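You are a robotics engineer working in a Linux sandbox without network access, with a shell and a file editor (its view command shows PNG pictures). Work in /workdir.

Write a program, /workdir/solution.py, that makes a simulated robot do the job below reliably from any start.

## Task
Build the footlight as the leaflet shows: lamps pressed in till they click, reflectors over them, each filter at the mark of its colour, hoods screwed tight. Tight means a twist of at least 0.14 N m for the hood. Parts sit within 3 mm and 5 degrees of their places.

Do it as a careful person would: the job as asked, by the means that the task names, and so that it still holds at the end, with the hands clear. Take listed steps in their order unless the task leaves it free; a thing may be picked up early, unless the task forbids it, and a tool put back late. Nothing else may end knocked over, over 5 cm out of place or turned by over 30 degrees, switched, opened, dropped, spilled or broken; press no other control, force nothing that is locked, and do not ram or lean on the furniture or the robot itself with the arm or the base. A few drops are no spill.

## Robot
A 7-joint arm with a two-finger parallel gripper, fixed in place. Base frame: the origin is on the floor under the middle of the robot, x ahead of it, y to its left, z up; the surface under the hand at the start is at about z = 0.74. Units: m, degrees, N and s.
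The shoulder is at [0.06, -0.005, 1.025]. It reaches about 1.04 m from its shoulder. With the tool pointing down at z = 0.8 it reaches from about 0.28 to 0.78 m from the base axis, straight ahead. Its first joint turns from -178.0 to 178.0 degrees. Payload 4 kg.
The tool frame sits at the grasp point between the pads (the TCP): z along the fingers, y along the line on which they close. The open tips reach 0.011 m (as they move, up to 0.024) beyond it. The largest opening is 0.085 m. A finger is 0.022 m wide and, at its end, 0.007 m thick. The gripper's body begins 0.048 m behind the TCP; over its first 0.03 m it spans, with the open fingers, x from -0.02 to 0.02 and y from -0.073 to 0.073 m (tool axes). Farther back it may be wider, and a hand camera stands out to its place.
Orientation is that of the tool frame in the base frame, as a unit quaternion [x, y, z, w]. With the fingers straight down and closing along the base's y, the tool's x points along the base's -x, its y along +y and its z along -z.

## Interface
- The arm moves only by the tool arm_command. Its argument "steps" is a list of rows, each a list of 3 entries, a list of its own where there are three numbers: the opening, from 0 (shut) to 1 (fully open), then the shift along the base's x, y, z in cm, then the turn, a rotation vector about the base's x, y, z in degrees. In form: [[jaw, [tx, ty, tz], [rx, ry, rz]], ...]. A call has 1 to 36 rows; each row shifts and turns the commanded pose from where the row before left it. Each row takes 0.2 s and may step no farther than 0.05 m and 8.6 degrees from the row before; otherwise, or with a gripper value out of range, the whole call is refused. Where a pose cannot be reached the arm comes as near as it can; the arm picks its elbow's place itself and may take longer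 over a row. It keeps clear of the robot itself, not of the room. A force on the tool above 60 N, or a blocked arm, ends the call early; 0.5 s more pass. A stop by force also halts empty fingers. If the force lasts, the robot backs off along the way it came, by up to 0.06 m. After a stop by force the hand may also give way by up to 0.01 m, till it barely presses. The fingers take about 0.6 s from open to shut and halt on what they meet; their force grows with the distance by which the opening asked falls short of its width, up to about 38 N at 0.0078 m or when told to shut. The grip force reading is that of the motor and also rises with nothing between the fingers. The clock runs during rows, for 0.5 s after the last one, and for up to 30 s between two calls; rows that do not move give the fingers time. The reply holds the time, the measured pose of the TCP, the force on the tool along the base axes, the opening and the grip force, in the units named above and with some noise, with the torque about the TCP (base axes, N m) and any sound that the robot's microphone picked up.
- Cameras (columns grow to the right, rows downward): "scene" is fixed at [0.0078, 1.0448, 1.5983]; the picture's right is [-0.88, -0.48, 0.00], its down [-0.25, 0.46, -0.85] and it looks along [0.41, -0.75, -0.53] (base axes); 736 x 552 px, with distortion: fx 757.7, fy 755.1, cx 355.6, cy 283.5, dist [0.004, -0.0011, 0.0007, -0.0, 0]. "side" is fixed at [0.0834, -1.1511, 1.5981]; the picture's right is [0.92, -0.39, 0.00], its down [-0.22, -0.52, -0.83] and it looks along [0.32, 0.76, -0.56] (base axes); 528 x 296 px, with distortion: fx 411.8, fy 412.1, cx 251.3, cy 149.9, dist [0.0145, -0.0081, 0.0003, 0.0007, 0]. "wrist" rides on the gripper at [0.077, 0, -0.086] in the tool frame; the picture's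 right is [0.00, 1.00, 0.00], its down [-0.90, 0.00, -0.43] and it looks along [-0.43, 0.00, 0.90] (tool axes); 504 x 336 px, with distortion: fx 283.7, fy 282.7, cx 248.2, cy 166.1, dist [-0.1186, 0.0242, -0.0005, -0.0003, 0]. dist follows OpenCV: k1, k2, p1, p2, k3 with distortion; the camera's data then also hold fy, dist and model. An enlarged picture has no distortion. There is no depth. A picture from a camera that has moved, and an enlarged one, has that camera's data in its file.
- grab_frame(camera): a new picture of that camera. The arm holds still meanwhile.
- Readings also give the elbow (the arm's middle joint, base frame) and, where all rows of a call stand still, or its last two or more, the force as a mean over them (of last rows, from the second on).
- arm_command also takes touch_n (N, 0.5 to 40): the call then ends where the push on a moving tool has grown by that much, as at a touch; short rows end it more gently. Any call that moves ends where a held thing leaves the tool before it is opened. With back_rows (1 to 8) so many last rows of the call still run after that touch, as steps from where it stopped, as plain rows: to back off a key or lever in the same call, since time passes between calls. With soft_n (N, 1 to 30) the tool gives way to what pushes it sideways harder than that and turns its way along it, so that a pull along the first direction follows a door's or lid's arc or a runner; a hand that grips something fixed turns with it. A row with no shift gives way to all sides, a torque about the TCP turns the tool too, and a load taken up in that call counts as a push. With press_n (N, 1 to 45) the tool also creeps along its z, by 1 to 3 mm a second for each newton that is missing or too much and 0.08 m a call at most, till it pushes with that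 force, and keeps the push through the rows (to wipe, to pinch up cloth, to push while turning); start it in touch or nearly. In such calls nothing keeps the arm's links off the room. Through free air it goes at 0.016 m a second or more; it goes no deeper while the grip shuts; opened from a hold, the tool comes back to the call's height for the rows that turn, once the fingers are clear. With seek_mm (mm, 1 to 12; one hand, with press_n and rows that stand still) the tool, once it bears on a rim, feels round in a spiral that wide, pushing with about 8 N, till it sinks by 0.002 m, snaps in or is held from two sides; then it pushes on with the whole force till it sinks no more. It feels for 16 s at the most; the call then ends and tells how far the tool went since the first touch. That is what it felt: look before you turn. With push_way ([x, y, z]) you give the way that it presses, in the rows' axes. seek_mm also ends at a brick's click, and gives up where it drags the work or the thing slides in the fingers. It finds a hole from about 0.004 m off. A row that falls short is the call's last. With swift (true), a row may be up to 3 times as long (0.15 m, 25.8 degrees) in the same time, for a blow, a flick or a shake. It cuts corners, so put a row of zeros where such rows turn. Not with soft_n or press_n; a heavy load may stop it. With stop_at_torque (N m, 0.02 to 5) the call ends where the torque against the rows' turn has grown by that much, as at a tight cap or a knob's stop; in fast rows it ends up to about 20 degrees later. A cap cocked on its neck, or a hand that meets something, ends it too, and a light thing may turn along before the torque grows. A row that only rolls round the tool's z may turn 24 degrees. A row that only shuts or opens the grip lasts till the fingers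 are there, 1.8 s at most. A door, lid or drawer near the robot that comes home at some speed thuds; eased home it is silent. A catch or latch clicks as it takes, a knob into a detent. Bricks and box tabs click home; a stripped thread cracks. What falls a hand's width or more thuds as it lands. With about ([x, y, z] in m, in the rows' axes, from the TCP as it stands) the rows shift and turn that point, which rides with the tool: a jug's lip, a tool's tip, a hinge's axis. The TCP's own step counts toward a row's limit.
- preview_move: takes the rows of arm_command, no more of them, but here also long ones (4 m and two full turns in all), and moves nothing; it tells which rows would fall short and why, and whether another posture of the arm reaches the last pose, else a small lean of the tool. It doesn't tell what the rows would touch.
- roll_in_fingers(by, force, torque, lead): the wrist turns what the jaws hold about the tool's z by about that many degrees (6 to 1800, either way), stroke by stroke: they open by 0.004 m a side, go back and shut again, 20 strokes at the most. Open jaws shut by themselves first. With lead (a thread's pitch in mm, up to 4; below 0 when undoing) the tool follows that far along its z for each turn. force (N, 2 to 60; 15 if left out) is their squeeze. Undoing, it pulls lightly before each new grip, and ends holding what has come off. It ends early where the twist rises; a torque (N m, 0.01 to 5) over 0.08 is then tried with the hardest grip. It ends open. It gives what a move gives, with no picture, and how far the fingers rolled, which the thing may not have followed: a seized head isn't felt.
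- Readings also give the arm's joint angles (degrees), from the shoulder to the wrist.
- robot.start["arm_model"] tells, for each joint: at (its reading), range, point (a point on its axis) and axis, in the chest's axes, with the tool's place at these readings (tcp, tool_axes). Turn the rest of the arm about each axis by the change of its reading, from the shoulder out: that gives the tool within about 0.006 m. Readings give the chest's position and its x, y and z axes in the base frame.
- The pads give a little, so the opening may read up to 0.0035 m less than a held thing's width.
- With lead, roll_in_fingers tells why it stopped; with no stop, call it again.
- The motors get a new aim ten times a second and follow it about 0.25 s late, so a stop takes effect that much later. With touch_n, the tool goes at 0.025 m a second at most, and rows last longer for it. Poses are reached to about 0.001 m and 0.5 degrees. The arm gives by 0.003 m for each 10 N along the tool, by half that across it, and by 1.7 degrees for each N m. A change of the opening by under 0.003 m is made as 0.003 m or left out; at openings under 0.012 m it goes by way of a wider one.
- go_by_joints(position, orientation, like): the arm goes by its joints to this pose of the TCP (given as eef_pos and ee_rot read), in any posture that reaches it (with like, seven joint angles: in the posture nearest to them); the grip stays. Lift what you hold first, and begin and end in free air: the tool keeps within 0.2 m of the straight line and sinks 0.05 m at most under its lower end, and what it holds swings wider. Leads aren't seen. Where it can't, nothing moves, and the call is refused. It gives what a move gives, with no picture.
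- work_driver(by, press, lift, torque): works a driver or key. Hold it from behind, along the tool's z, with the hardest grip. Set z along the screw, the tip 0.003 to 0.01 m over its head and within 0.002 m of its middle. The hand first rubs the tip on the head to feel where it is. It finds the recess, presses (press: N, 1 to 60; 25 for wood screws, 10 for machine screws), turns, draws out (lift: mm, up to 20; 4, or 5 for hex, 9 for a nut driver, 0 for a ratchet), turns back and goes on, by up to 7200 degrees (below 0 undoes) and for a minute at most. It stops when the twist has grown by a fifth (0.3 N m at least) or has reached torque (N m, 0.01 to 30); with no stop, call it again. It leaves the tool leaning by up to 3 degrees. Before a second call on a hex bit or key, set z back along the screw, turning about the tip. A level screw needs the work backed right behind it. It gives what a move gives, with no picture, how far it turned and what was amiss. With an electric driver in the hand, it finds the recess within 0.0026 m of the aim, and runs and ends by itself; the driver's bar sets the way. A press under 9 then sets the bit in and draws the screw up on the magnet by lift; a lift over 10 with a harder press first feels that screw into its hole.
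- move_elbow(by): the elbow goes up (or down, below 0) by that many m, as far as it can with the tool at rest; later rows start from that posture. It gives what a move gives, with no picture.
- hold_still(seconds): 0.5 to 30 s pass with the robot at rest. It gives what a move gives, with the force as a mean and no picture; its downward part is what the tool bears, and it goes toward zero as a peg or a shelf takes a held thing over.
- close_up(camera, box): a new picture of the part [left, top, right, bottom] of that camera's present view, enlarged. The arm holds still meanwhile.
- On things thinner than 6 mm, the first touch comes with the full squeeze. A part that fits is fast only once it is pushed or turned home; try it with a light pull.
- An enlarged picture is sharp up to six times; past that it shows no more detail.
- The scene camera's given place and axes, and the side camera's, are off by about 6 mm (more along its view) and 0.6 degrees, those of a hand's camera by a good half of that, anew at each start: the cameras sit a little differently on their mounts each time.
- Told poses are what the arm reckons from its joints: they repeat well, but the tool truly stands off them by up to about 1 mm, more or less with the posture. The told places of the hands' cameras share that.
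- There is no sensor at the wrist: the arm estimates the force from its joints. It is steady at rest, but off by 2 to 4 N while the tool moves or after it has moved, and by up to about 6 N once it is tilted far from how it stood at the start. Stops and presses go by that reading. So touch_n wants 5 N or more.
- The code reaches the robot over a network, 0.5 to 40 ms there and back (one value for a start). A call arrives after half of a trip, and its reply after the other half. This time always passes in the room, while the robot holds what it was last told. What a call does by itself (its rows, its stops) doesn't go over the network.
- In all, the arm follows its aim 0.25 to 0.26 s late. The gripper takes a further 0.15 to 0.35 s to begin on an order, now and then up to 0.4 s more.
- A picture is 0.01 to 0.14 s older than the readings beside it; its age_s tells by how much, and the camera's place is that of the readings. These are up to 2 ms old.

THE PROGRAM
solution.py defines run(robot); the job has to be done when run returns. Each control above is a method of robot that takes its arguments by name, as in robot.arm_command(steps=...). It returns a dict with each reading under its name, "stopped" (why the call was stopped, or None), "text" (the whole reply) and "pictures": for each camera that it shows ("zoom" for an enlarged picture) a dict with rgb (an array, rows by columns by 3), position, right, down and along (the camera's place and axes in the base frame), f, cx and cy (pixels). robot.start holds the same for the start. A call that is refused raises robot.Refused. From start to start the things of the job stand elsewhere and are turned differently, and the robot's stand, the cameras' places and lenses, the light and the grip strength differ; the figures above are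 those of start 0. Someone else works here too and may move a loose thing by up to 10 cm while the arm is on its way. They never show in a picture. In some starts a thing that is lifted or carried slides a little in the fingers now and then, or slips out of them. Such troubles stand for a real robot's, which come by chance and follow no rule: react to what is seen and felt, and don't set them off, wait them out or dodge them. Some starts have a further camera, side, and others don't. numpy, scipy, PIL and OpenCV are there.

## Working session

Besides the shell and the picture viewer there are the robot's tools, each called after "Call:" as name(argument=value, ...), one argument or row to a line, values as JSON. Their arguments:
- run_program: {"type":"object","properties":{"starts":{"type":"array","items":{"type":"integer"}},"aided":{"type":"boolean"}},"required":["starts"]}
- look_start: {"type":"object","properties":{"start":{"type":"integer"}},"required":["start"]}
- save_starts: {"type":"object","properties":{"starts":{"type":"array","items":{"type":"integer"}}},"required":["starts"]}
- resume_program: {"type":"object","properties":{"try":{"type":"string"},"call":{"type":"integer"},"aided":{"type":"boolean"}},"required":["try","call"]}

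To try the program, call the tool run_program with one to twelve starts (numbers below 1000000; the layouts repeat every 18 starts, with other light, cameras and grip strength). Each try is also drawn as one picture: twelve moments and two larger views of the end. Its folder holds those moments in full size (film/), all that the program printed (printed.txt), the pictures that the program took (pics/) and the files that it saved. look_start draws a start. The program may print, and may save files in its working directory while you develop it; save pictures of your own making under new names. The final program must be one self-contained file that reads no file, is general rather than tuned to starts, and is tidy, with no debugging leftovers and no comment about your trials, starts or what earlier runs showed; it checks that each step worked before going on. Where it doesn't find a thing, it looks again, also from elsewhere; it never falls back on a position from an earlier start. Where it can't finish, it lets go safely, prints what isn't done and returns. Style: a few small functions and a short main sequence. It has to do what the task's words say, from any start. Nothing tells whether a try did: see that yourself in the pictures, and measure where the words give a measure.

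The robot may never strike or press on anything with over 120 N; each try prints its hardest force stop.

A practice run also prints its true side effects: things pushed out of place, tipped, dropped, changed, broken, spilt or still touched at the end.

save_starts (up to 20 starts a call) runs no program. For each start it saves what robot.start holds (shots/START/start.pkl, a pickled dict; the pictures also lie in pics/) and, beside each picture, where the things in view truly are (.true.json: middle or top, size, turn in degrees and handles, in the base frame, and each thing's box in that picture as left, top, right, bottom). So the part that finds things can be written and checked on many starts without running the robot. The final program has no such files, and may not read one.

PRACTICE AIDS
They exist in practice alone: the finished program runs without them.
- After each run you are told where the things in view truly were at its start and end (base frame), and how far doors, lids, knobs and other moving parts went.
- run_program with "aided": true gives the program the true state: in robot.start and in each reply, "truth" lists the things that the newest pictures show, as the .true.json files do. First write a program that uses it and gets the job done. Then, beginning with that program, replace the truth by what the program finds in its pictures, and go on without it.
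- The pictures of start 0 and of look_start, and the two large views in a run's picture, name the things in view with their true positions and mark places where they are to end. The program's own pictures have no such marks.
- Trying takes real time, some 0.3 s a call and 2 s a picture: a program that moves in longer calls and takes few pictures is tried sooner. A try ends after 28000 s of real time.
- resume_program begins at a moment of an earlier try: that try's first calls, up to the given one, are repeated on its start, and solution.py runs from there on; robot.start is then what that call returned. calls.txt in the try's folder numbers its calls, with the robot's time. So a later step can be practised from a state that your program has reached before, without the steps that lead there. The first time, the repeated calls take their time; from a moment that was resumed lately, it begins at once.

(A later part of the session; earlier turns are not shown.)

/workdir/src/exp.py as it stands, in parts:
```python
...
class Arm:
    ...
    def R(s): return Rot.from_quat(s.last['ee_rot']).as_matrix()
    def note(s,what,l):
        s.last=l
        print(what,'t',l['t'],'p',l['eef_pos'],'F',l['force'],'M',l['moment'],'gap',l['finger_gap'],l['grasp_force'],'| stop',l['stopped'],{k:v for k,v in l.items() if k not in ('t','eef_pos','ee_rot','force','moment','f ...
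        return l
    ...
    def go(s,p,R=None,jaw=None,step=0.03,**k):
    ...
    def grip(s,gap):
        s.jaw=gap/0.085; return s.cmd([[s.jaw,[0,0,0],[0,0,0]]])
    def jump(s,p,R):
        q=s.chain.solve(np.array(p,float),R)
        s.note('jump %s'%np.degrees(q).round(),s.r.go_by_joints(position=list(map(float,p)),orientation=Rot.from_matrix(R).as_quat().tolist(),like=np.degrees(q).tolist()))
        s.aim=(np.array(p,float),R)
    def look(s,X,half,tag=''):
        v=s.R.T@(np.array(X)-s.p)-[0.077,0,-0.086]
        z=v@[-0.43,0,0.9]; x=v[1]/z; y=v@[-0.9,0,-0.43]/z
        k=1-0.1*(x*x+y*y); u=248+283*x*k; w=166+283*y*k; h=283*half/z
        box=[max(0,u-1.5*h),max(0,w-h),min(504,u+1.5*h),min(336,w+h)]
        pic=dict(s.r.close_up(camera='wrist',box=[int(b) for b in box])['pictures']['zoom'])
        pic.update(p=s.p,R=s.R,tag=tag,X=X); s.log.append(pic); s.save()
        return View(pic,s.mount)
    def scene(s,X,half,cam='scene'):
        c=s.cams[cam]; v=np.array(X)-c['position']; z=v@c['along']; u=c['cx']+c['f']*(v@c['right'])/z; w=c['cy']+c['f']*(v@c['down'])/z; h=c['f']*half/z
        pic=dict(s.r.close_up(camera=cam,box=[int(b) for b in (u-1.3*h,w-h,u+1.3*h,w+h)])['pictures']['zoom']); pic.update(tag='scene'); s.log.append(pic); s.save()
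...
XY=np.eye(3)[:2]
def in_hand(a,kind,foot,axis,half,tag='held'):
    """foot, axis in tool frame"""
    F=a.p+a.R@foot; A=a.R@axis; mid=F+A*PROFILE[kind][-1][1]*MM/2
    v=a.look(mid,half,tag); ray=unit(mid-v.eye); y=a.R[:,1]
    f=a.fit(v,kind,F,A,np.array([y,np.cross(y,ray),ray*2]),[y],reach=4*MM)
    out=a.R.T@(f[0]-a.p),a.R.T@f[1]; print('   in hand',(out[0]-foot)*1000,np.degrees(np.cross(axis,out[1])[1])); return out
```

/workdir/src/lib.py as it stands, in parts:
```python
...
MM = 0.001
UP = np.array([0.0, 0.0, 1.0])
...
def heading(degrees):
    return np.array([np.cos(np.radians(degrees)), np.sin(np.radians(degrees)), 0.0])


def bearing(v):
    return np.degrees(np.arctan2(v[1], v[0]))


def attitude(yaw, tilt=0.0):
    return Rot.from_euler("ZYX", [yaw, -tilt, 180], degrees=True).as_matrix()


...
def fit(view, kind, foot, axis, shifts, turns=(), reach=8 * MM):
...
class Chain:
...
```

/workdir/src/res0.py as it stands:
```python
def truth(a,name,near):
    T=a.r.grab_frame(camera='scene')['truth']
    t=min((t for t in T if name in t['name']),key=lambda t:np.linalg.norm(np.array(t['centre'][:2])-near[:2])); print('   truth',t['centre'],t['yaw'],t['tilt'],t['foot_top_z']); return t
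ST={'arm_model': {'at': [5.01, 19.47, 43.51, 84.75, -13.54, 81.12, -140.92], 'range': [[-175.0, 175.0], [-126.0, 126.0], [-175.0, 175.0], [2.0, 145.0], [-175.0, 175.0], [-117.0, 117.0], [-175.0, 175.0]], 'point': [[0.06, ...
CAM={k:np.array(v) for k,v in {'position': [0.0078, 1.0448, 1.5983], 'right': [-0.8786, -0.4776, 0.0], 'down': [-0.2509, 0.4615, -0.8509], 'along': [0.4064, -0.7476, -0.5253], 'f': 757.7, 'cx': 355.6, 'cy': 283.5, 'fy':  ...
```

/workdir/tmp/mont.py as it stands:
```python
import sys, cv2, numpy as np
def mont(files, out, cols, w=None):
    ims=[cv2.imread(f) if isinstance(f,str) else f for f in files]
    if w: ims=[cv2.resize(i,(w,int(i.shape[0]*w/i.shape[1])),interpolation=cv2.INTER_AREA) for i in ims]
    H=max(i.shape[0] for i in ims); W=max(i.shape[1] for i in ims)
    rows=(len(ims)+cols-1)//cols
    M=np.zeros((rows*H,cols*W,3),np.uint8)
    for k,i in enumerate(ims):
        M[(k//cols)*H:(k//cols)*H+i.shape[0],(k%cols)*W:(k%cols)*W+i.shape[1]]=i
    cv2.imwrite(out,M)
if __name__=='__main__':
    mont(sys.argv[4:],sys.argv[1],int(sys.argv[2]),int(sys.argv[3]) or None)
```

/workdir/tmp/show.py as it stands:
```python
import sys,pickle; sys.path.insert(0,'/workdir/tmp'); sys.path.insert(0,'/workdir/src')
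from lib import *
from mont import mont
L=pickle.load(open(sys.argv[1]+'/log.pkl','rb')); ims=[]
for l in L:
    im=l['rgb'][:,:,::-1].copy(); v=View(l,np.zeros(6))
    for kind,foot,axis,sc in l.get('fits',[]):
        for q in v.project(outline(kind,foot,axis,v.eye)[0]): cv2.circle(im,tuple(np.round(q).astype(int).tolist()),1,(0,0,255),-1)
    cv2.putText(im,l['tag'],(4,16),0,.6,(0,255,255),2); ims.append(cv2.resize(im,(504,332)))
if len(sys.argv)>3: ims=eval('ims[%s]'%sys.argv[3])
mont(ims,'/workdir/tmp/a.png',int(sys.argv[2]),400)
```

```bash
cd /workdir; grep -v -e '^jump' runs/008_start0/printed.txt | sed -e "s/stopped in row.*//" -e "s/| stop None {.mean force.: [^]]*]}//" -e 's/| stop None {}//' -e 's/M \[[^]]*\]//' | cut -c1-200 | head -84; python3 tmp/show.py runs/008_start0 5
```

```text
   truth [0.685, 0.153, 0.76] -77.0 0 [0.74, 0.78]
cmd 2 {} t 109.4 p [0.4306, -0.0989, 0.9302] F [0.7, -1.6, 2.0]  gap 0.0 30.3 
cmd 1 {} t 116.1 p [0.685, 0.1531, 0.8668] F [0.3, -1.2, 1.1]  gap 0.064 0.0 
   fit reflector [684.5737 152.76   740.    ] [0. 0. 1.] 0.79
cmd 10 {'touch_n': 8} t 120.3 p [0.6848, 0.1533, 0.7767] F [2.3, -1.5, -0.3]  gap 0.064 0.0 
   fit reflector [683.6461 152.9082 740.    ] [0. 0. 1.] 0.77
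cmd 1 {} t 122.0 p [0.6847, 0.1532, 0.7766] F [2.2, -1.5, 0.0]  gap 0.0429 37.7 
cmd 6 {} t 123.7 p [0.6848, 0.1533, 0.8264] F [1.3, 0.2, -1.5]  gap 0.0429 38.0 
   fit reflector [684.701  153.3042 790.1664] [ 0.     -0.0189  0.9998] 0.71
   in hand [ 0.0042 -0.099  -0.2664] 1.082119118994173
cmd 4 {} t 125.1 p [0.6852, 0.1533, 0.9297] F [0.9, -2.4, -0.5]  gap 0.0429 37.8 
cmd 15 {} t 128.6 p [0.4294, -0.0984, 0.9304] F [1.6, -2.1, 1.0]  gap 0.0429 37.7 
cmd 3 {} t 129.7 p [0.4297, -0.0986, 0.8643] F [1.9, -1.9, 1.8]  gap 0.0429 37.4 
   fit reflector [429.7117 -98.005  827.5788] [-0.0102  0.0058  0.9999] 0.78
   in hand [-0.1003 -0.5751  0.2214] 0.8916911465337157
cmd 12 {'touch_n': 5} t 132.9 p [0.43, -0.099, 0.8235] F [-0.4, -1.3, 2.7]  gap 0.0429 37.4 | stop 
   left [-0.5 -0.1  0.5]
cmd 6 {'press_n': 10} t 134.6 p [0.4305, -0.0992, 0.8234] F [-0.1, -1.4, 9.0]  gap 0.0429 37.6 
   left [ 0.  -0.3  0.4]
cmd 1 {} t 136.2 p [0.4304, -0.0992, 0.8235] F [1.5, -1.4, 1.3]  gap 0.0576 0.1 
cmd 3 {} t 137.3 p [0.4301, -0.0985, 0.8811] F [1.2, 0.0, 0.1]  gap 0.0576 0.1 
   fit reflector [430.3357 -98.256  786.4456] [0. 0. 1.] 0.9
   truth [0.43, -0.099, 0.807] 168.0 0 [0.787, 0.827]
   truth [0.736, 0.04, 0.75] -80.0 0 [0.74, 0.759]
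cmd 2 {} t 138.3 p [0.4296, -0.0978, 0.9269] F [2.7, -2.1, 2.2]  gap 0.0576 0.1 
cmd 1 {} t 144.4 p [0.7359, 0.0398, 0.8577] F [0.4, -1.4, 0.6]  gap 0.0649 0.0 
   fit filter [736.1766  39.8435 740.    ] [0. 0. 1.] 0.79
cmd 10 {'touch_n': 8} t 148.6 p [0.7359, 0.0396, 0.7667] F [2.2, -1.8, 1.7]  gap 0.0649 0.0 
   fit filter [736.3035  39.814  740.    ] [0. 0. 1.] 0.68
cmd 1 {} t 150.9 p [0.7359, 0.0398, 0.7673] F [1.4, -1.4, 0.2]  gap 0.0431 37.6 
cmd 6 {} t 152.6 p [0.736, 0.04, 0.8173] F [1.9, -1.5, -0.3]  gap 0.04 2.0 
   fit filter [735.9214  39.9528 783.2201] [ 0.0056 -0.0322  0.9995] 0.65
   in hand [-0.1435  0.1142  7.0795] 1.6818758049767484
cmd 4 {} t 153.6 p [0.7359, 0.0396, 0.8246] F [0.7, -1.9, -1.0]  gap 0.0 28.2 | stop 
cmd 15 {} t 157.1 p [0.4291, -0.0989, 0.9293] F [0.9, -0.9, -0.1]  gap 0.0 29.0 
cmd 3 {} t 158.2 p [0.4295, -0.0986, 0.8619] F [0.5, -2.3, 1.2]  gap 0.0 28.9 
   fit filter [430.0282 -99.6132 828.859 ] [-0.0067  0.0041  1.    ] 0.09
   in hand [1.0368 0.6653 6.0378] 0.6682741056157853
cmd 6 {'touch_n': 5} t 160.0 p [0.4296, -0.0979, 0.8427] F [1.6, -1.5, 0.8]  gap 0.0 28.8 
   left [-0.9  1.  -4.8]
cmd 6 {'press_n': 10} t 161.8 p [0.4297, -0.0979, 0.8426] F [-1.0, -0.3, 10.1]  gap 0.0 27.9 
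   left [-0.8  1.  -4.9]
cmd 1 {} t 163.6 p [0.4303, -0.0979, 0.8428] F [1.1, -1.6, 3.4]  gap 0.0587 0.6 
cmd 3 {} t 164.7 p [0.4296, -0.0985, 0.899] F [0.2, -1.0, -0.6]  gap 0.0581 0.1 
   fit filter [429.4994 -98.4306 821.1513] [0. 0. 1.] 0.35
   truth [0.731, 0.041, 0.75] -32.0 0 [0.74, 0.759]
   truth [0.427, -0.306, 0.77] -136.0 0 [0.74, 0.801]
cmd 1 {} t 165.7 p [0.4295, -0.0988, 0.9261] F [0.9, -1.1, -0.7]  gap 0.0581 0.1 
cmd 1 {} t 169.8 p [0.4265, -0.306, 0.8848] F [1.7, -0.3, 0.2]  gap 0.0759 0.0 
   fit hood [ 427.121  -305.2529  740.    ] [0. 0. 1.] 0.89
cmd 10 {'touch_n': 8} t 174.1 p [0.427, -0.305, 0.7945] F [0.6, -1.9, 0.9]  gap 0.0759 0.1 
   fit hood [ 426.9608 -305.2357  740.    ] [0. 0. 1.] 0.83
cmd 1 {} t 176.0 p [0.427, -0.305, 0.7949] F [0.7, -1.6, 1.0]  gap 0.0561 37.9 
cmd 6 {} t 177.7 p [0.4268, -0.3052, 0.8454] F [1.6, -2.8, -1.3]  gap 0.0561 38.1 
   fit hood [ 427.5818 -305.3256  790.247 ] [-0.0107  0.0076  0.9999] 0.82
   in hand [ 0.8457 -0.3476  0.1511] 0.8285826672857962
cmd 3 {} t 178.9 p [0.4263, -0.3047, 0.9303] F [1.4, -2.2, 0.1]  gap 0.0561 37.6 
cmd 7 {} t 180.8 p [0.4302, -0.0978, 0.9302] F [0.4, -2.1, 0.1]  gap 0.0561 37.5 
cmd 1 {} t 181.5 p [0.43, -0.0982, 0.9037] F [0.5, -0.5, 0.6]  gap 0.0561 37.6 
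   fit hood [430.9781 -98.1558 849.1587] [-0.0118  0.0064  0.9999] 0.79
   in hand [ 1.0812 -0.5    -0.4629] 0.9914942895443309
cmd 19 {'touch_n': 5} t 185.7 p [0.4298, -0.0988, 0.841] F [-0.1, -2.3, -2.4]  gap 0.0561 37.5 | stop 
   left [-0.7  0.1  6.5]
cmd 6 {'press_n': 6} t 187.4 p [0.4302, -0.0988, 0.8409] F [-2.0, -2.1, 5.8]  gap 0.0561 37.1 
   left [-0.3  0.1  6.4]
   truth [0.43, -0.1, 0.816] -136.0 0 [0.785, 0.847]
{'name': 'hood', 'centre': [0.43, -0.1, 0.816], 'size': [0.056, 0.056, 0.061], 'yaw': -136.0, 'tilt': 0, 'foot_top_z': [0.785, 0.847]}
roll t 195.2 p [0.4303, -0.0981, 0.8383] F [0.0, -1.5, 1.7]  gap 0.07 0.0 | stop None {'mean force': [0.14, -1.9, 2.6], 'fingers rolled': 120.0, 'strokes': 2}
[10.9, 30.5, 36.2, 116.4, -27.0, 41.6, -102.6]
   truth [0.43, -0.1, 0.815] 104.0 0 [0.785, 0.846]
t: 195.2
eef_pos: [0.4303, -0.0981, 0.8383]
ee_rot: [-0.302, 0.953, 0.002, -0.001]
force: [0.0, -1.5, 1.7]
mean force: [0.14, -1.9, 2.6]
moment: [0.11, 0.04, 0.11]
finger_gap: 0.07
grasp_force: 0.0
joint angles: [10.9, 30.5, 36.2, 116.4, -27.0, 41.6, -102.6]
elbow: [0.274, 0.0351, 1.385]
chest position: [0.0, -0.0001, 1.025]
chest axes: [[1.0, 0.0, 0.0], [0.0, 1.0, 0.0], [0.0, 0.0, 1.0]]
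fingers rolled: 120.0
strokes: 2
```

View /workdir/tmp/a.png

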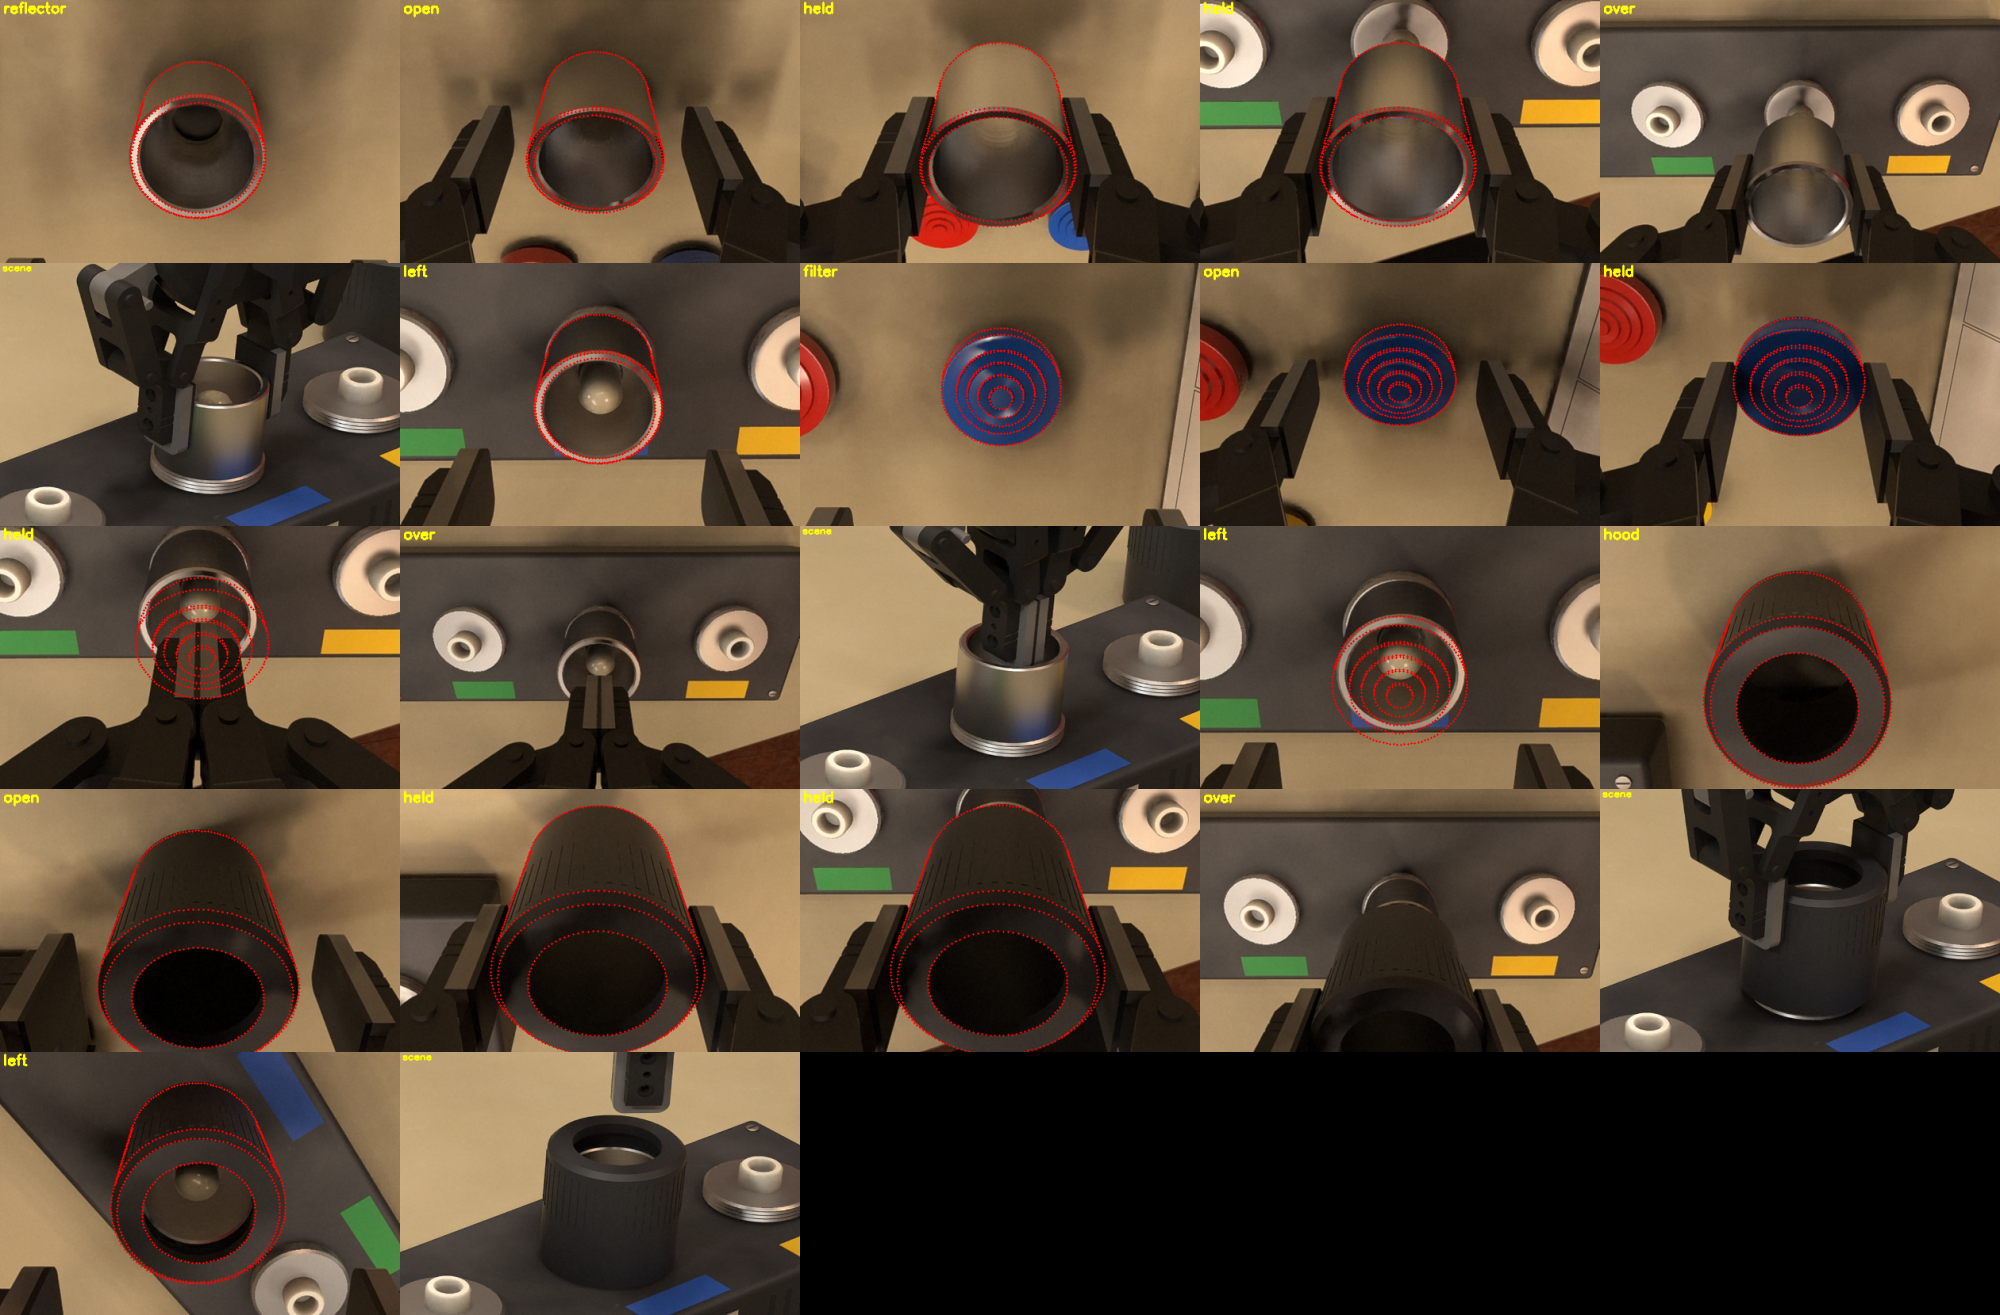

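```bash
cd /workdir
cat > src/e4.py <<'EOF'
def run(robot):
    a=Arm(robot); a.cams={'scene':CAM}; a.chain=Chain(ST); a.last=robot.hold_still(seconds=0.5); a.aim=(a.p,a.R); a.jaw=0.07/0.085
    S=np.array([0.4303,-0.0997,0.7865])
    a.go(S+[0,0,0.05])
    for tq in (0.2,0.25,0.3,0.4,0.5,0.7,1.0):
        a.note('roll %s'%tq,robot.roll_in_fingers(by=60,force=15,torque=tq,lead=2.5)); truth(a,'hood',S); truth(a,'housing',S)
    a.aim=(a.p,a.R); a.grip(0.07); a.go(a.p+[0,0,0.09])
    for name,tip,yaw,tilt,gap in [('blue',5.5,90,0,0),('blue',5.5,90,0,0),('red',5.5,0,0,0),('red',2,0,0,0),('yellow',2,0,30,0),('yellow',5.5,0,0,0.040),('green',3.5,0,0,0)]:
        C=np.array(truth(a,name,S)['centre']); C[2]=0.74; R=attitude(yaw,tilt)
        a.jump(C+[0,0,0.12],R); a.grip(0.06)
        foot,_,sc=a.fit(a.look(C+[0,0,0.02],0.045,name),'filter',C,UP,XY)
        P=foot+[0,0,tip*MM]-R@np.array([-8 if tilt else 0,0,21.5+(1.5 if tilt else 0)])*MM
        a.go(P,step=0.01,touch_n=8); a.grip(gap); a.go(P+[0,0,0.05],step=0.01); a.note('still',robot.hold_still(seconds=3))
        g=(R.T@(foot-P),R.T@UP); g2=in_hand(a,'filter',*g,0.04); a.scene(a.p,0.05)
        a.go(P+[0,0,0.001],step=0.01,touch_n=8); a.grip(0.06); a.go(P+[0,0,0.1])
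EOF
cat src/lib.py src/exp.py src/res0.py src/e4.py > solution.py; tail -1 runs/008_start0/calls.txt
```

```text
178 342.4 s close_up
```

Call:
resume_program(
  try="008_start0",
  call=178,
  aided=true,
)

```text
start 0: the program ran to its end; ended at 581 s after 116 calls; force stops 0; side effects: none; picture: runs/009_start0/film.png
truly, at the start (base frame, m): footlight housing middle [0.448, -0.061, 0.768], turned -115.0 degrees; reflector middle [0.657, 0.344, 0.76], turned 107.0 degrees; red filter middle [0.652, 0.042, 0.75], turned 114.0 degrees; reflector middle [0.685, 0.153, 0.76], turned -77.0 degrees; green filter middle [0.686, -0.161, 0.75], turned -70.0 degrees; reflector middle [0.768, 0.395, 0.76], turned 27.0 degrees; blue filter middle [0.736, 0.04, 0.75], turned -80.0 degrees; reflector middle [0.733, 0.266, 0.76], turned 59.0 degrees; yellow filter middle [0.665, -0.075, 0.75], turned -41.0 degrees; lamp middle [0.42, 0.265, 0.748], turned 90.0 degrees; hood middle [0.427, -0.306, 0.77], turned -136.0 degrees; lamp middle [0.423, 0.19, 0.748], turned 107.0 degrees; hood middle [0.504, -0.46, 0.77], turned 55.0 degrees; lamp middle [0.474, 0.235, 0.748], turned -162.0 degrees; hood middle [0.683, -0.249, 0.77], turned -129.0 degrees; lamp middle [0.649, 0.218, 0.748], turned -48.0 degrees
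truly, at the end (base frame, m): footlight housing middle [0.448, -0.061, 0.768], turned -115.0 degrees; reflector middle [0.657, 0.344, 0.76], turned 107.0 degrees; red filter middle [0.639, -0.018, 0.75], turned 108.0 degrees; reflector middle [0.431, -0.101, 0.807], turned 168.0 degrees; green filter middle [0.686, -0.16, 0.75], turned -70.0 degrees; reflector middle [0.768, 0.395, 0.76], turned 27.0 degrees; blue filter middle [0.431, -0.101, 0.831], turned 163.0 degrees; reflector middle [0.733, 0.266, 0.76], turned 59.0 degrees; yellow filter middle [0.665, -0.073, 0.75], turned -42.0 degrees; lamp middle [0.43, -0.1, 0.804], turned -34.0 degrees; hood middle [0.43, -0.1, 0.81], turned -133.0 degrees; lamp middle [0.423, 0.19, 0.748], turned 107.0 degrees; hood middle [0.504, -0.46, 0.77], turned 55.0 degrees; lamp middle [0.474, 0.235, 0.748], turned -162.0 degrees; hood middle [0.683, -0.25, 0.77], turned -129.0 degrees; lamp middle [0.649, 0.218, 0.748], turned -48.0 degrees
p [0.6651, -0.0733, 0.7669] F [1.4, -0.8, 2.5] M [0.02, 0.14, 0.0] gap 0.0605 0.1 | stop None {}
cmd 1 {} t 551.9 p [0.6651, -0.0732, 0.7669] F [1.2, -0.7, 2.8] M [0.03, 0.13, -0.01] gap 0.0436 17.5 | stop None {'mean force': [1.15, -0.68, 2.63]}
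cmd 6 {} t 553.6 p [0.6647, -0.0728, 0.8171] F [0.7, 0.6, 0.3] M [-0.09, 0.13, -0.1] gap 0.0436 17.3 | stop None {}
still t 557.1 p [0.6648, -0.0728, 0.817] F [0.6, 0.5, 0.4] M [-0.07, 0.11, -0.1] gap 0.0436 17.2 | stop None {'mean force': [0.73, 0.57, 0.43]}
   fit filter [664.1814 -72.5366 789.2319] [-0.0147 -0.0019  0.9999] 0.75
   in hand [-0.7306 -0.2052  0.7659] 0.6133645052711416
cmd 5 {'touch_n': 8} t 559.7 p [0.665, -0.0727, 0.7678] F [1.1, 0.7, 0.6] M [-0.23, 0.13, 0.05] gap 0.0436 16.8 | stop None {}
cmd 1 {} t 560.6 p [0.6651, -0.0727, 0.7679] F [1.1, 0.7, 0.9] M [-0.23, 0.13, 0.05] gap 0.0605 0.0 | stop None {'mean force': [1.11, 0.64, 0.77]}
cmd 4 {} t 561.9 p [0.6649, -0.0726, 0.8668] F [1.0, -2.1, 0.7] M [0.24, 0.15, -0.01] gap 0.0605 0.0 | stop None {}
   truth [0.686, -0.161, 0.75] -70.0 0 [0.74, 0.759]
jump [-14.  55.   0.  52.  -0.  73.  15.] t 563.3 p [0.6855, -0.1613, 0.8598] F [1.5, 0.4, 2.3] M [-0.11, 0.37, -0.03] gap 0.0605 0.1 | stop None {}
cmd 1 {} t 564.0 p [0.6856, -0.1611, 0.8598] F [2.1, 0.3, 1.9] M [-0.11, 0.46, -0.03] gap 0.0605 0.1 | stop None {'mean force': [1.94, 0.41, 2.05]}
   fit filter [ 686.3917 -160.4836  740.    ] [0. 0. 1.] 0.82
cmd 10 {'touch_n': 8} t 568.5 p [0.6858, -0.1602, 0.7645] F [0.0, -1.2, 0.6] M [0.19, 0.07, 0.07] gap 0.0605 0.1 | stop None {}
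cmd 1 {} t 570.3 p [0.686, -0.1597, 0.7653] F [0.8, -1.9, 1.1] M [0.17, 0.14, 0.01] gap 0.044 37.4 | stop None {'mean force': [0.55, -1.82, 0.85]}
cmd 6 {} t 572.0 p [0.6861, -0.16, 0.8151] F [0.5, -0.9, -0.5] M [0.04, 0.06, -0.03] gap 0.044 37.2 | stop None {}
still t 575.5 p [0.6862, -0.1598, 0.8146] F [0.3, -0.8, -0.6] M [0.02, 0.03, -0.03] gap 0.044 37.0 | stop None {'mean force': [0.37, -0.82, -0.62]}
   fit filter [ 685.3412 -159.7829  788.8179] [-0.0099 -0.0001  1.    ] 0.77
   in hand [-0.8071 -0.0221  0.7838] 0.683009363141076
cmd 5 {'touch_n': 8} t 578.1 p [0.6852, -0.16, 0.7657] F [-0.1, -0.8, 0.2] M [0.12, -0.09, 0.08] gap 0.044 37.6 | stop None {}
cmd 1 {} t 579.2 p [0.6852, -0.16, 0.7657] F [-0.1, -0.7, 0.4] M [0.11, -0.08, 0.08] gap 0.0601 0.0 | stop None {'mean force': [-0.09, -0.72, 0.32]}
cmd 4 {} t 580.5 p [0.6855, -0.1598, 0.864] F [0.9, -0.9, 0.8] M [0.13, 0.12, -0.02] gap 0.0601 0.0 | stop None {}
```

```bash
cd /workdir; grep -e '^roll' -e truth -e still -e 'in hand' -e heard -e 'stop [^N]' runs/009_start0/printed.txt | sed -e "s/.mean force.: [^]]*]//" -e 's/| stop None {}//'  | cut -c1-230; python3 tmp/show.py runs/009_start0 6 2::3
```

```text
roll 0.2 t 363.3 p [0.4304, -0.0997, 0.8372] F [1.3, -1.8, 0.5] M [0.21, 0.14, 0.02] gap 0.0695 0.0 | stop the twist at the wrist rose to the torque asked for {, 'fingers rolled': 2.0, 'strokes': 2}
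   truth [0.43, -0.1, 0.81] -132.0 0 [0.78, 0.841]
   truth [0.448, -0.061, 0.768] -115.0 0 [0.74, 0.797]
roll 0.25 t 375.2 p [0.4304, -0.0997, 0.8375] F [1.0, -0.1, 0.0] M [-0.05, 0.11, -0.02] gap 0.0695 0.0 | stop the twist at the wrist rose to the torque asked for {, 'fingers rolled': 1.0, 'strokes': 2}
   truth [0.43, -0.1, 0.81] -135.0 0 [0.78, 0.841]
   truth [0.448, -0.061, 0.768] -115.0 0 [0.74, 0.797]
roll 0.3 t 387.0 p [0.4309, -0.0992, 0.8376] F [0.1, -1.5, -0.1] M [0.17, -0.01, -0.01] gap 0.0689 0.0 | stop the twist at the wrist rose to the torque asked for {, 'fingers rolled': 1.0, 'strokes': 2}
   truth [0.43, -0.1, 0.81] -134.0 0 [0.78, 0.841]
   truth [0.448, -0.061, 0.768] -115.0 0 [0.74, 0.797]
roll 0.4 t 398.7 p [0.4313, -0.0995, 0.8379] F [0.6, -1.5, 0.6] M [0.17, 0.13, 0.02] gap 0.07 0.1 | stop the twist at the wrist rose to the torque asked for {, 'fingers rolled': 2.0, 'strokes': 2}
   truth [0.43, -0.1, 0.81] -134.0 0 [0.78, 0.841]
   truth [0.448, -0.061, 0.768] -115.0 0 [0.74, 0.797]
roll 0.5 t 410.8 p [0.4317, -0.0997, 0.8386] F [0.8, -0.8, 1.5] M [0.04, 0.15, -0.09] gap 0.0693 0.2 | stop the twist at the wrist rose to the torque asked for {, 'fingers rolled': 1.0, 'strokes': 2}
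   truth [0.43, -0.1, 0.81] -134.0 0 [0.78, 0.841]
   truth [0.448, -0.061, 0.768] -115.0 0 [0.74, 0.797]
roll 0.7 t 423.7 p [0.4322, -0.1001, 0.8391] F [0.2, -0.5, 0.3] M [0.1, 0.04, -0.01] gap 0.0684 0.1 | stop the twist at the wrist rose to the torque asked for {, 'fingers rolled': 19.0, 'strokes': 2}
   truth [0.43, -0.1, 0.81] -135.0 0 [0.78, 0.841]
   truth [0.448, -0.061, 0.768] -115.0 0 [0.74, 0.797]
roll 1.0 t 436.9 p [0.4325, -0.102, 0.8398] F [0.3, -1.5, 0.7] M [0.16, 0.05, 0.07] gap 0.0695 0.0 | stop the twist at the wrist rose to the torque asked for {, 'fingers rolled': 20.0, 'strokes': 2}
   truth [0.43, -0.1, 0.81] -133.0 0 [0.78, 0.841]
   truth [0.448, -0.061, 0.768] -115.0 0 [0.74, 0.797]
   truth [0.43, -0.101, 0.831] 162.0 0 [0.821, 0.84]
cmd 10 {'touch_n': 8} t 457.2 p [0.4327, -0.1012, 0.8084] F [0.8, 0.4, 2.1] M [-0.07, 0.14, 0.05] gap 0.0607 0.5 | stop stopped in row 7: the force on the tool changed by as much as was asked; the commanded pose now lies on the ro
still t 463.0 p [0.4306, -0.1011, 0.8093] F [-3.7, -1.3, -10.9] M [-0.31, -0.07, 0.12] gap 0.0563 37.2 
   in hand [-3.7179 -3.3826 -3.0304] -0.13326803477779864
cmd 5 {'touch_n': 8} t 464.2 p [0.4306, -0.1011, 0.8093] F [0.8, 0.5, 2.3] M [-0.11, 0.05, 0.05] gap 0.0563 36.7 | stop stopped in row 2: the force on the tool changed by as much as was asked; the commanded pose now lies on the ro
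   truth [0.431, -0.101, 0.831] 162.0 0 [0.821, 0.84]
cmd 10 {'touch_n': 8} t 471.2 p [0.4321, -0.1001, 0.807] F [-1.3, 0.7, 1.2] M [-0.03, 0.01, -0.08] gap 0.0607 0.9 | stop stopped in row 7: the force on the tool changed by as much as was asked; the commanded pose now lies on the r
still t 477.3 p [0.4306, -0.1, 0.8094] F [-5.5, -1.0, -14.8] M [0.19, -0.44, 0.19] gap 0.0561 37.2 
   in hand [ 1.5091 -4.1392 -1.1095] 7.193171440905018
cmd 5 {'touch_n': 8} t 478.4 p [0.4306, -0.1, 0.8094] F [1.8, -1.4, 0.1] M [0.09, 0.26, -0.02] gap 0.0561 37.0 | stop stopped in row 1: the force on the tool changed by as much as was asked; the commanded pose now lies on the row'
   truth [0.652, 0.042, 0.75] 114.0 0 [0.74, 0.759]
still t 498.3 p [0.6519, 0.0417, 0.8167] F [1.4, -1.4, -0.5] M [0.14, 0.19, -0.07] gap 0.0 30.7 
   in hand [-3.9996  1.5038  4.7684] -1.3534191462888372
   truth [0.64, -0.018, 0.75] 108.0 0 [0.74, 0.759]
still t 516.7 p [0.6387, -0.0168, 0.8127] F [2.3, -1.2, 0.2] M [0.1, 0.32, -0.1] gap 0.044 37.3 
   in hand [-0.4491 -0.1556  0.2365] 0.9827806118614927
   truth [0.665, -0.075, 0.75] -41.0 0 [0.74, 0.759]
still t 537.0 p [0.6607, -0.0742, 0.8157] F [1.3, -0.9, 1.4] M [0.08, 0.41, 0.01] gap 0.0436 38.0 
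   in hand [-0.4866 -0.3806  1.0324] 1.7712885563570029
   truth [0.665, -0.074, 0.75] -41.0 0 [0.74, 0.759]
still t 557.1 p [0.6648, -0.0728, 0.817] F [0.6, 0.5, 0.4] M [-0.07, 0.11, -0.1] gap 0.0436 17.2 
   in hand [-0.7306 -0.2052  0.7659] 0.6133645052711416
   truth [0.686, -0.161, 0.75] -70.0 0 [0.74, 0.759]
still t 575.5 p [0.6862, -0.1598, 0.8146] F [0.3, -0.8, -0.6] M [0.02, 0.03, -0.03] gap 0.044 37.0 
   in hand [-0.8071 -0.0221  0.7838] 0.683009363141076
```

View /workdir/tmp/a.png

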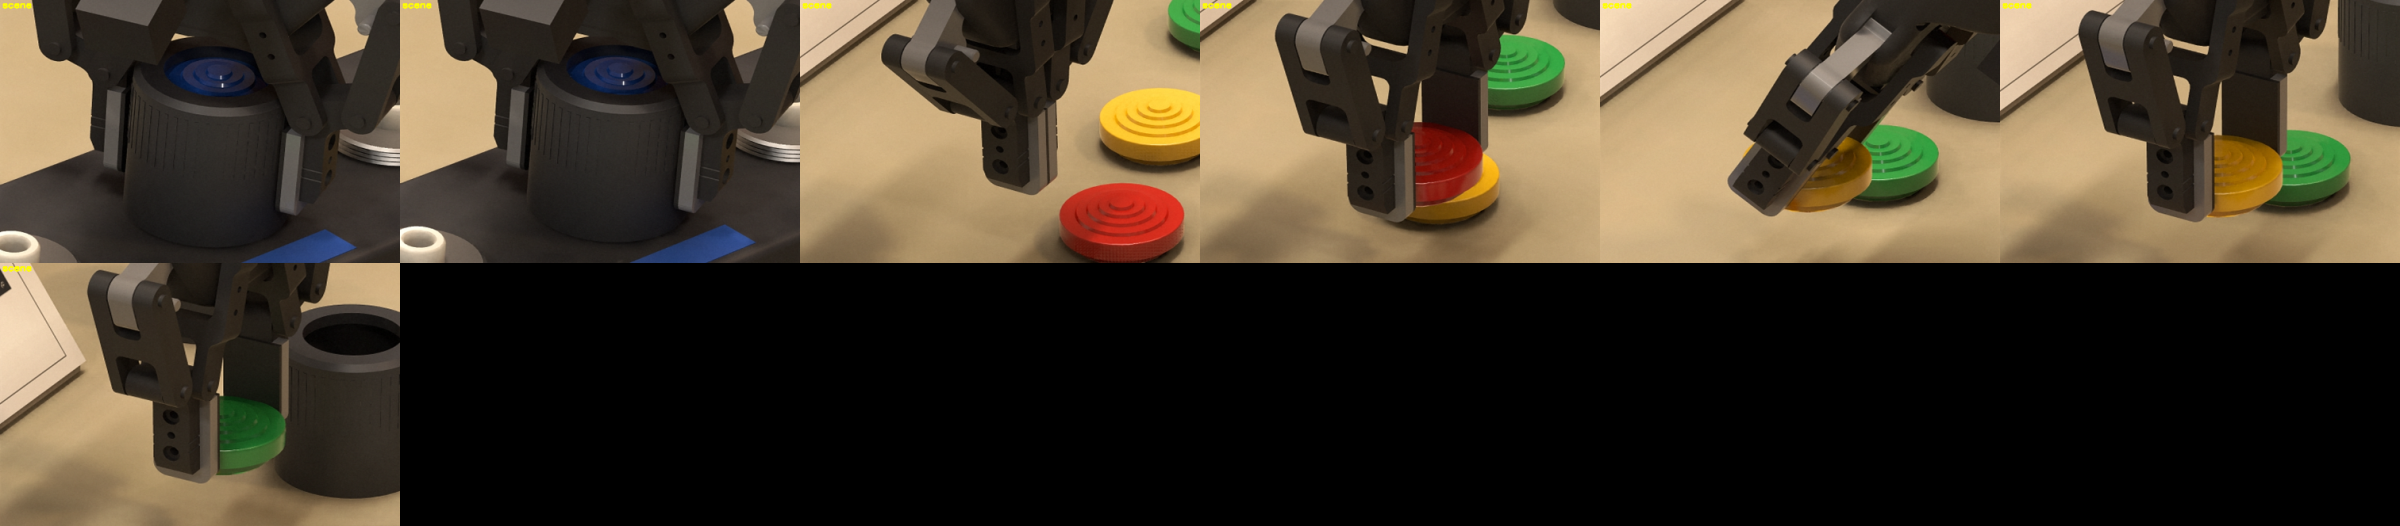

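```bash
cd /workdir
cat > src/e5.py <<'EOF'
def run(robot):
    a=Arm(robot); a.note=lambda w,l:setattr(a,'last',l)
    a.save=lambda:None
    a.grip(0.004); k=0; truths=[robot.start['truth']]
    for az in (-55,-25,5,35):
        for r,tilt in [(0.42,15),(0.72,42)][::1 if k%2 else -1]:
            R=attitude(az,tilt); X=heading(az)*r+[0.06,0,0.74]
            a.jump(X-R@(np.array([0.077,0,-0.086])+np.array([-0.43,0,0.9])*0.46),R)
            rep=robot.close_up(camera='wrist',box=[0,0,504,336]); truths.append(rep['truth'])
            pic=dict(rep['pictures']['zoom']); pic.update(p=a.p,R=a.R,tag='survey'); a.log.append(pic)
        k+=1
    T=robot.grab_frame(camera='scene')['truth']; truths.append(T)
    h=[t for t in T if 'housing' in t['name']][0]
    S=np.r_[h['centre'][:2],0.7865]+heading(h['yaw'])*0.042; az=bearing(S-[0.06,0,0])
    for yaw,tilt,d in [(0,0,0.3),(90,0,0.17),(90,25,0.2),(0,-15,0.2),(-90,25,0.2),(-90,0,0.17),(-90,-25,0.2)]:
        R=attitude(az+yaw,tilt)
        a.jump(S-R@(np.array([0.077,0,-0.086])+np.array([-0.43,0,0.9])*d),R); a.look(S,0.033,'cal')
    pickle.dump((a.log,truths),open('log.pkl','wb'))
EOF
cat src/lib.py src/exp.py src/e5.py > solution.py
```

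```text
(no output)
```

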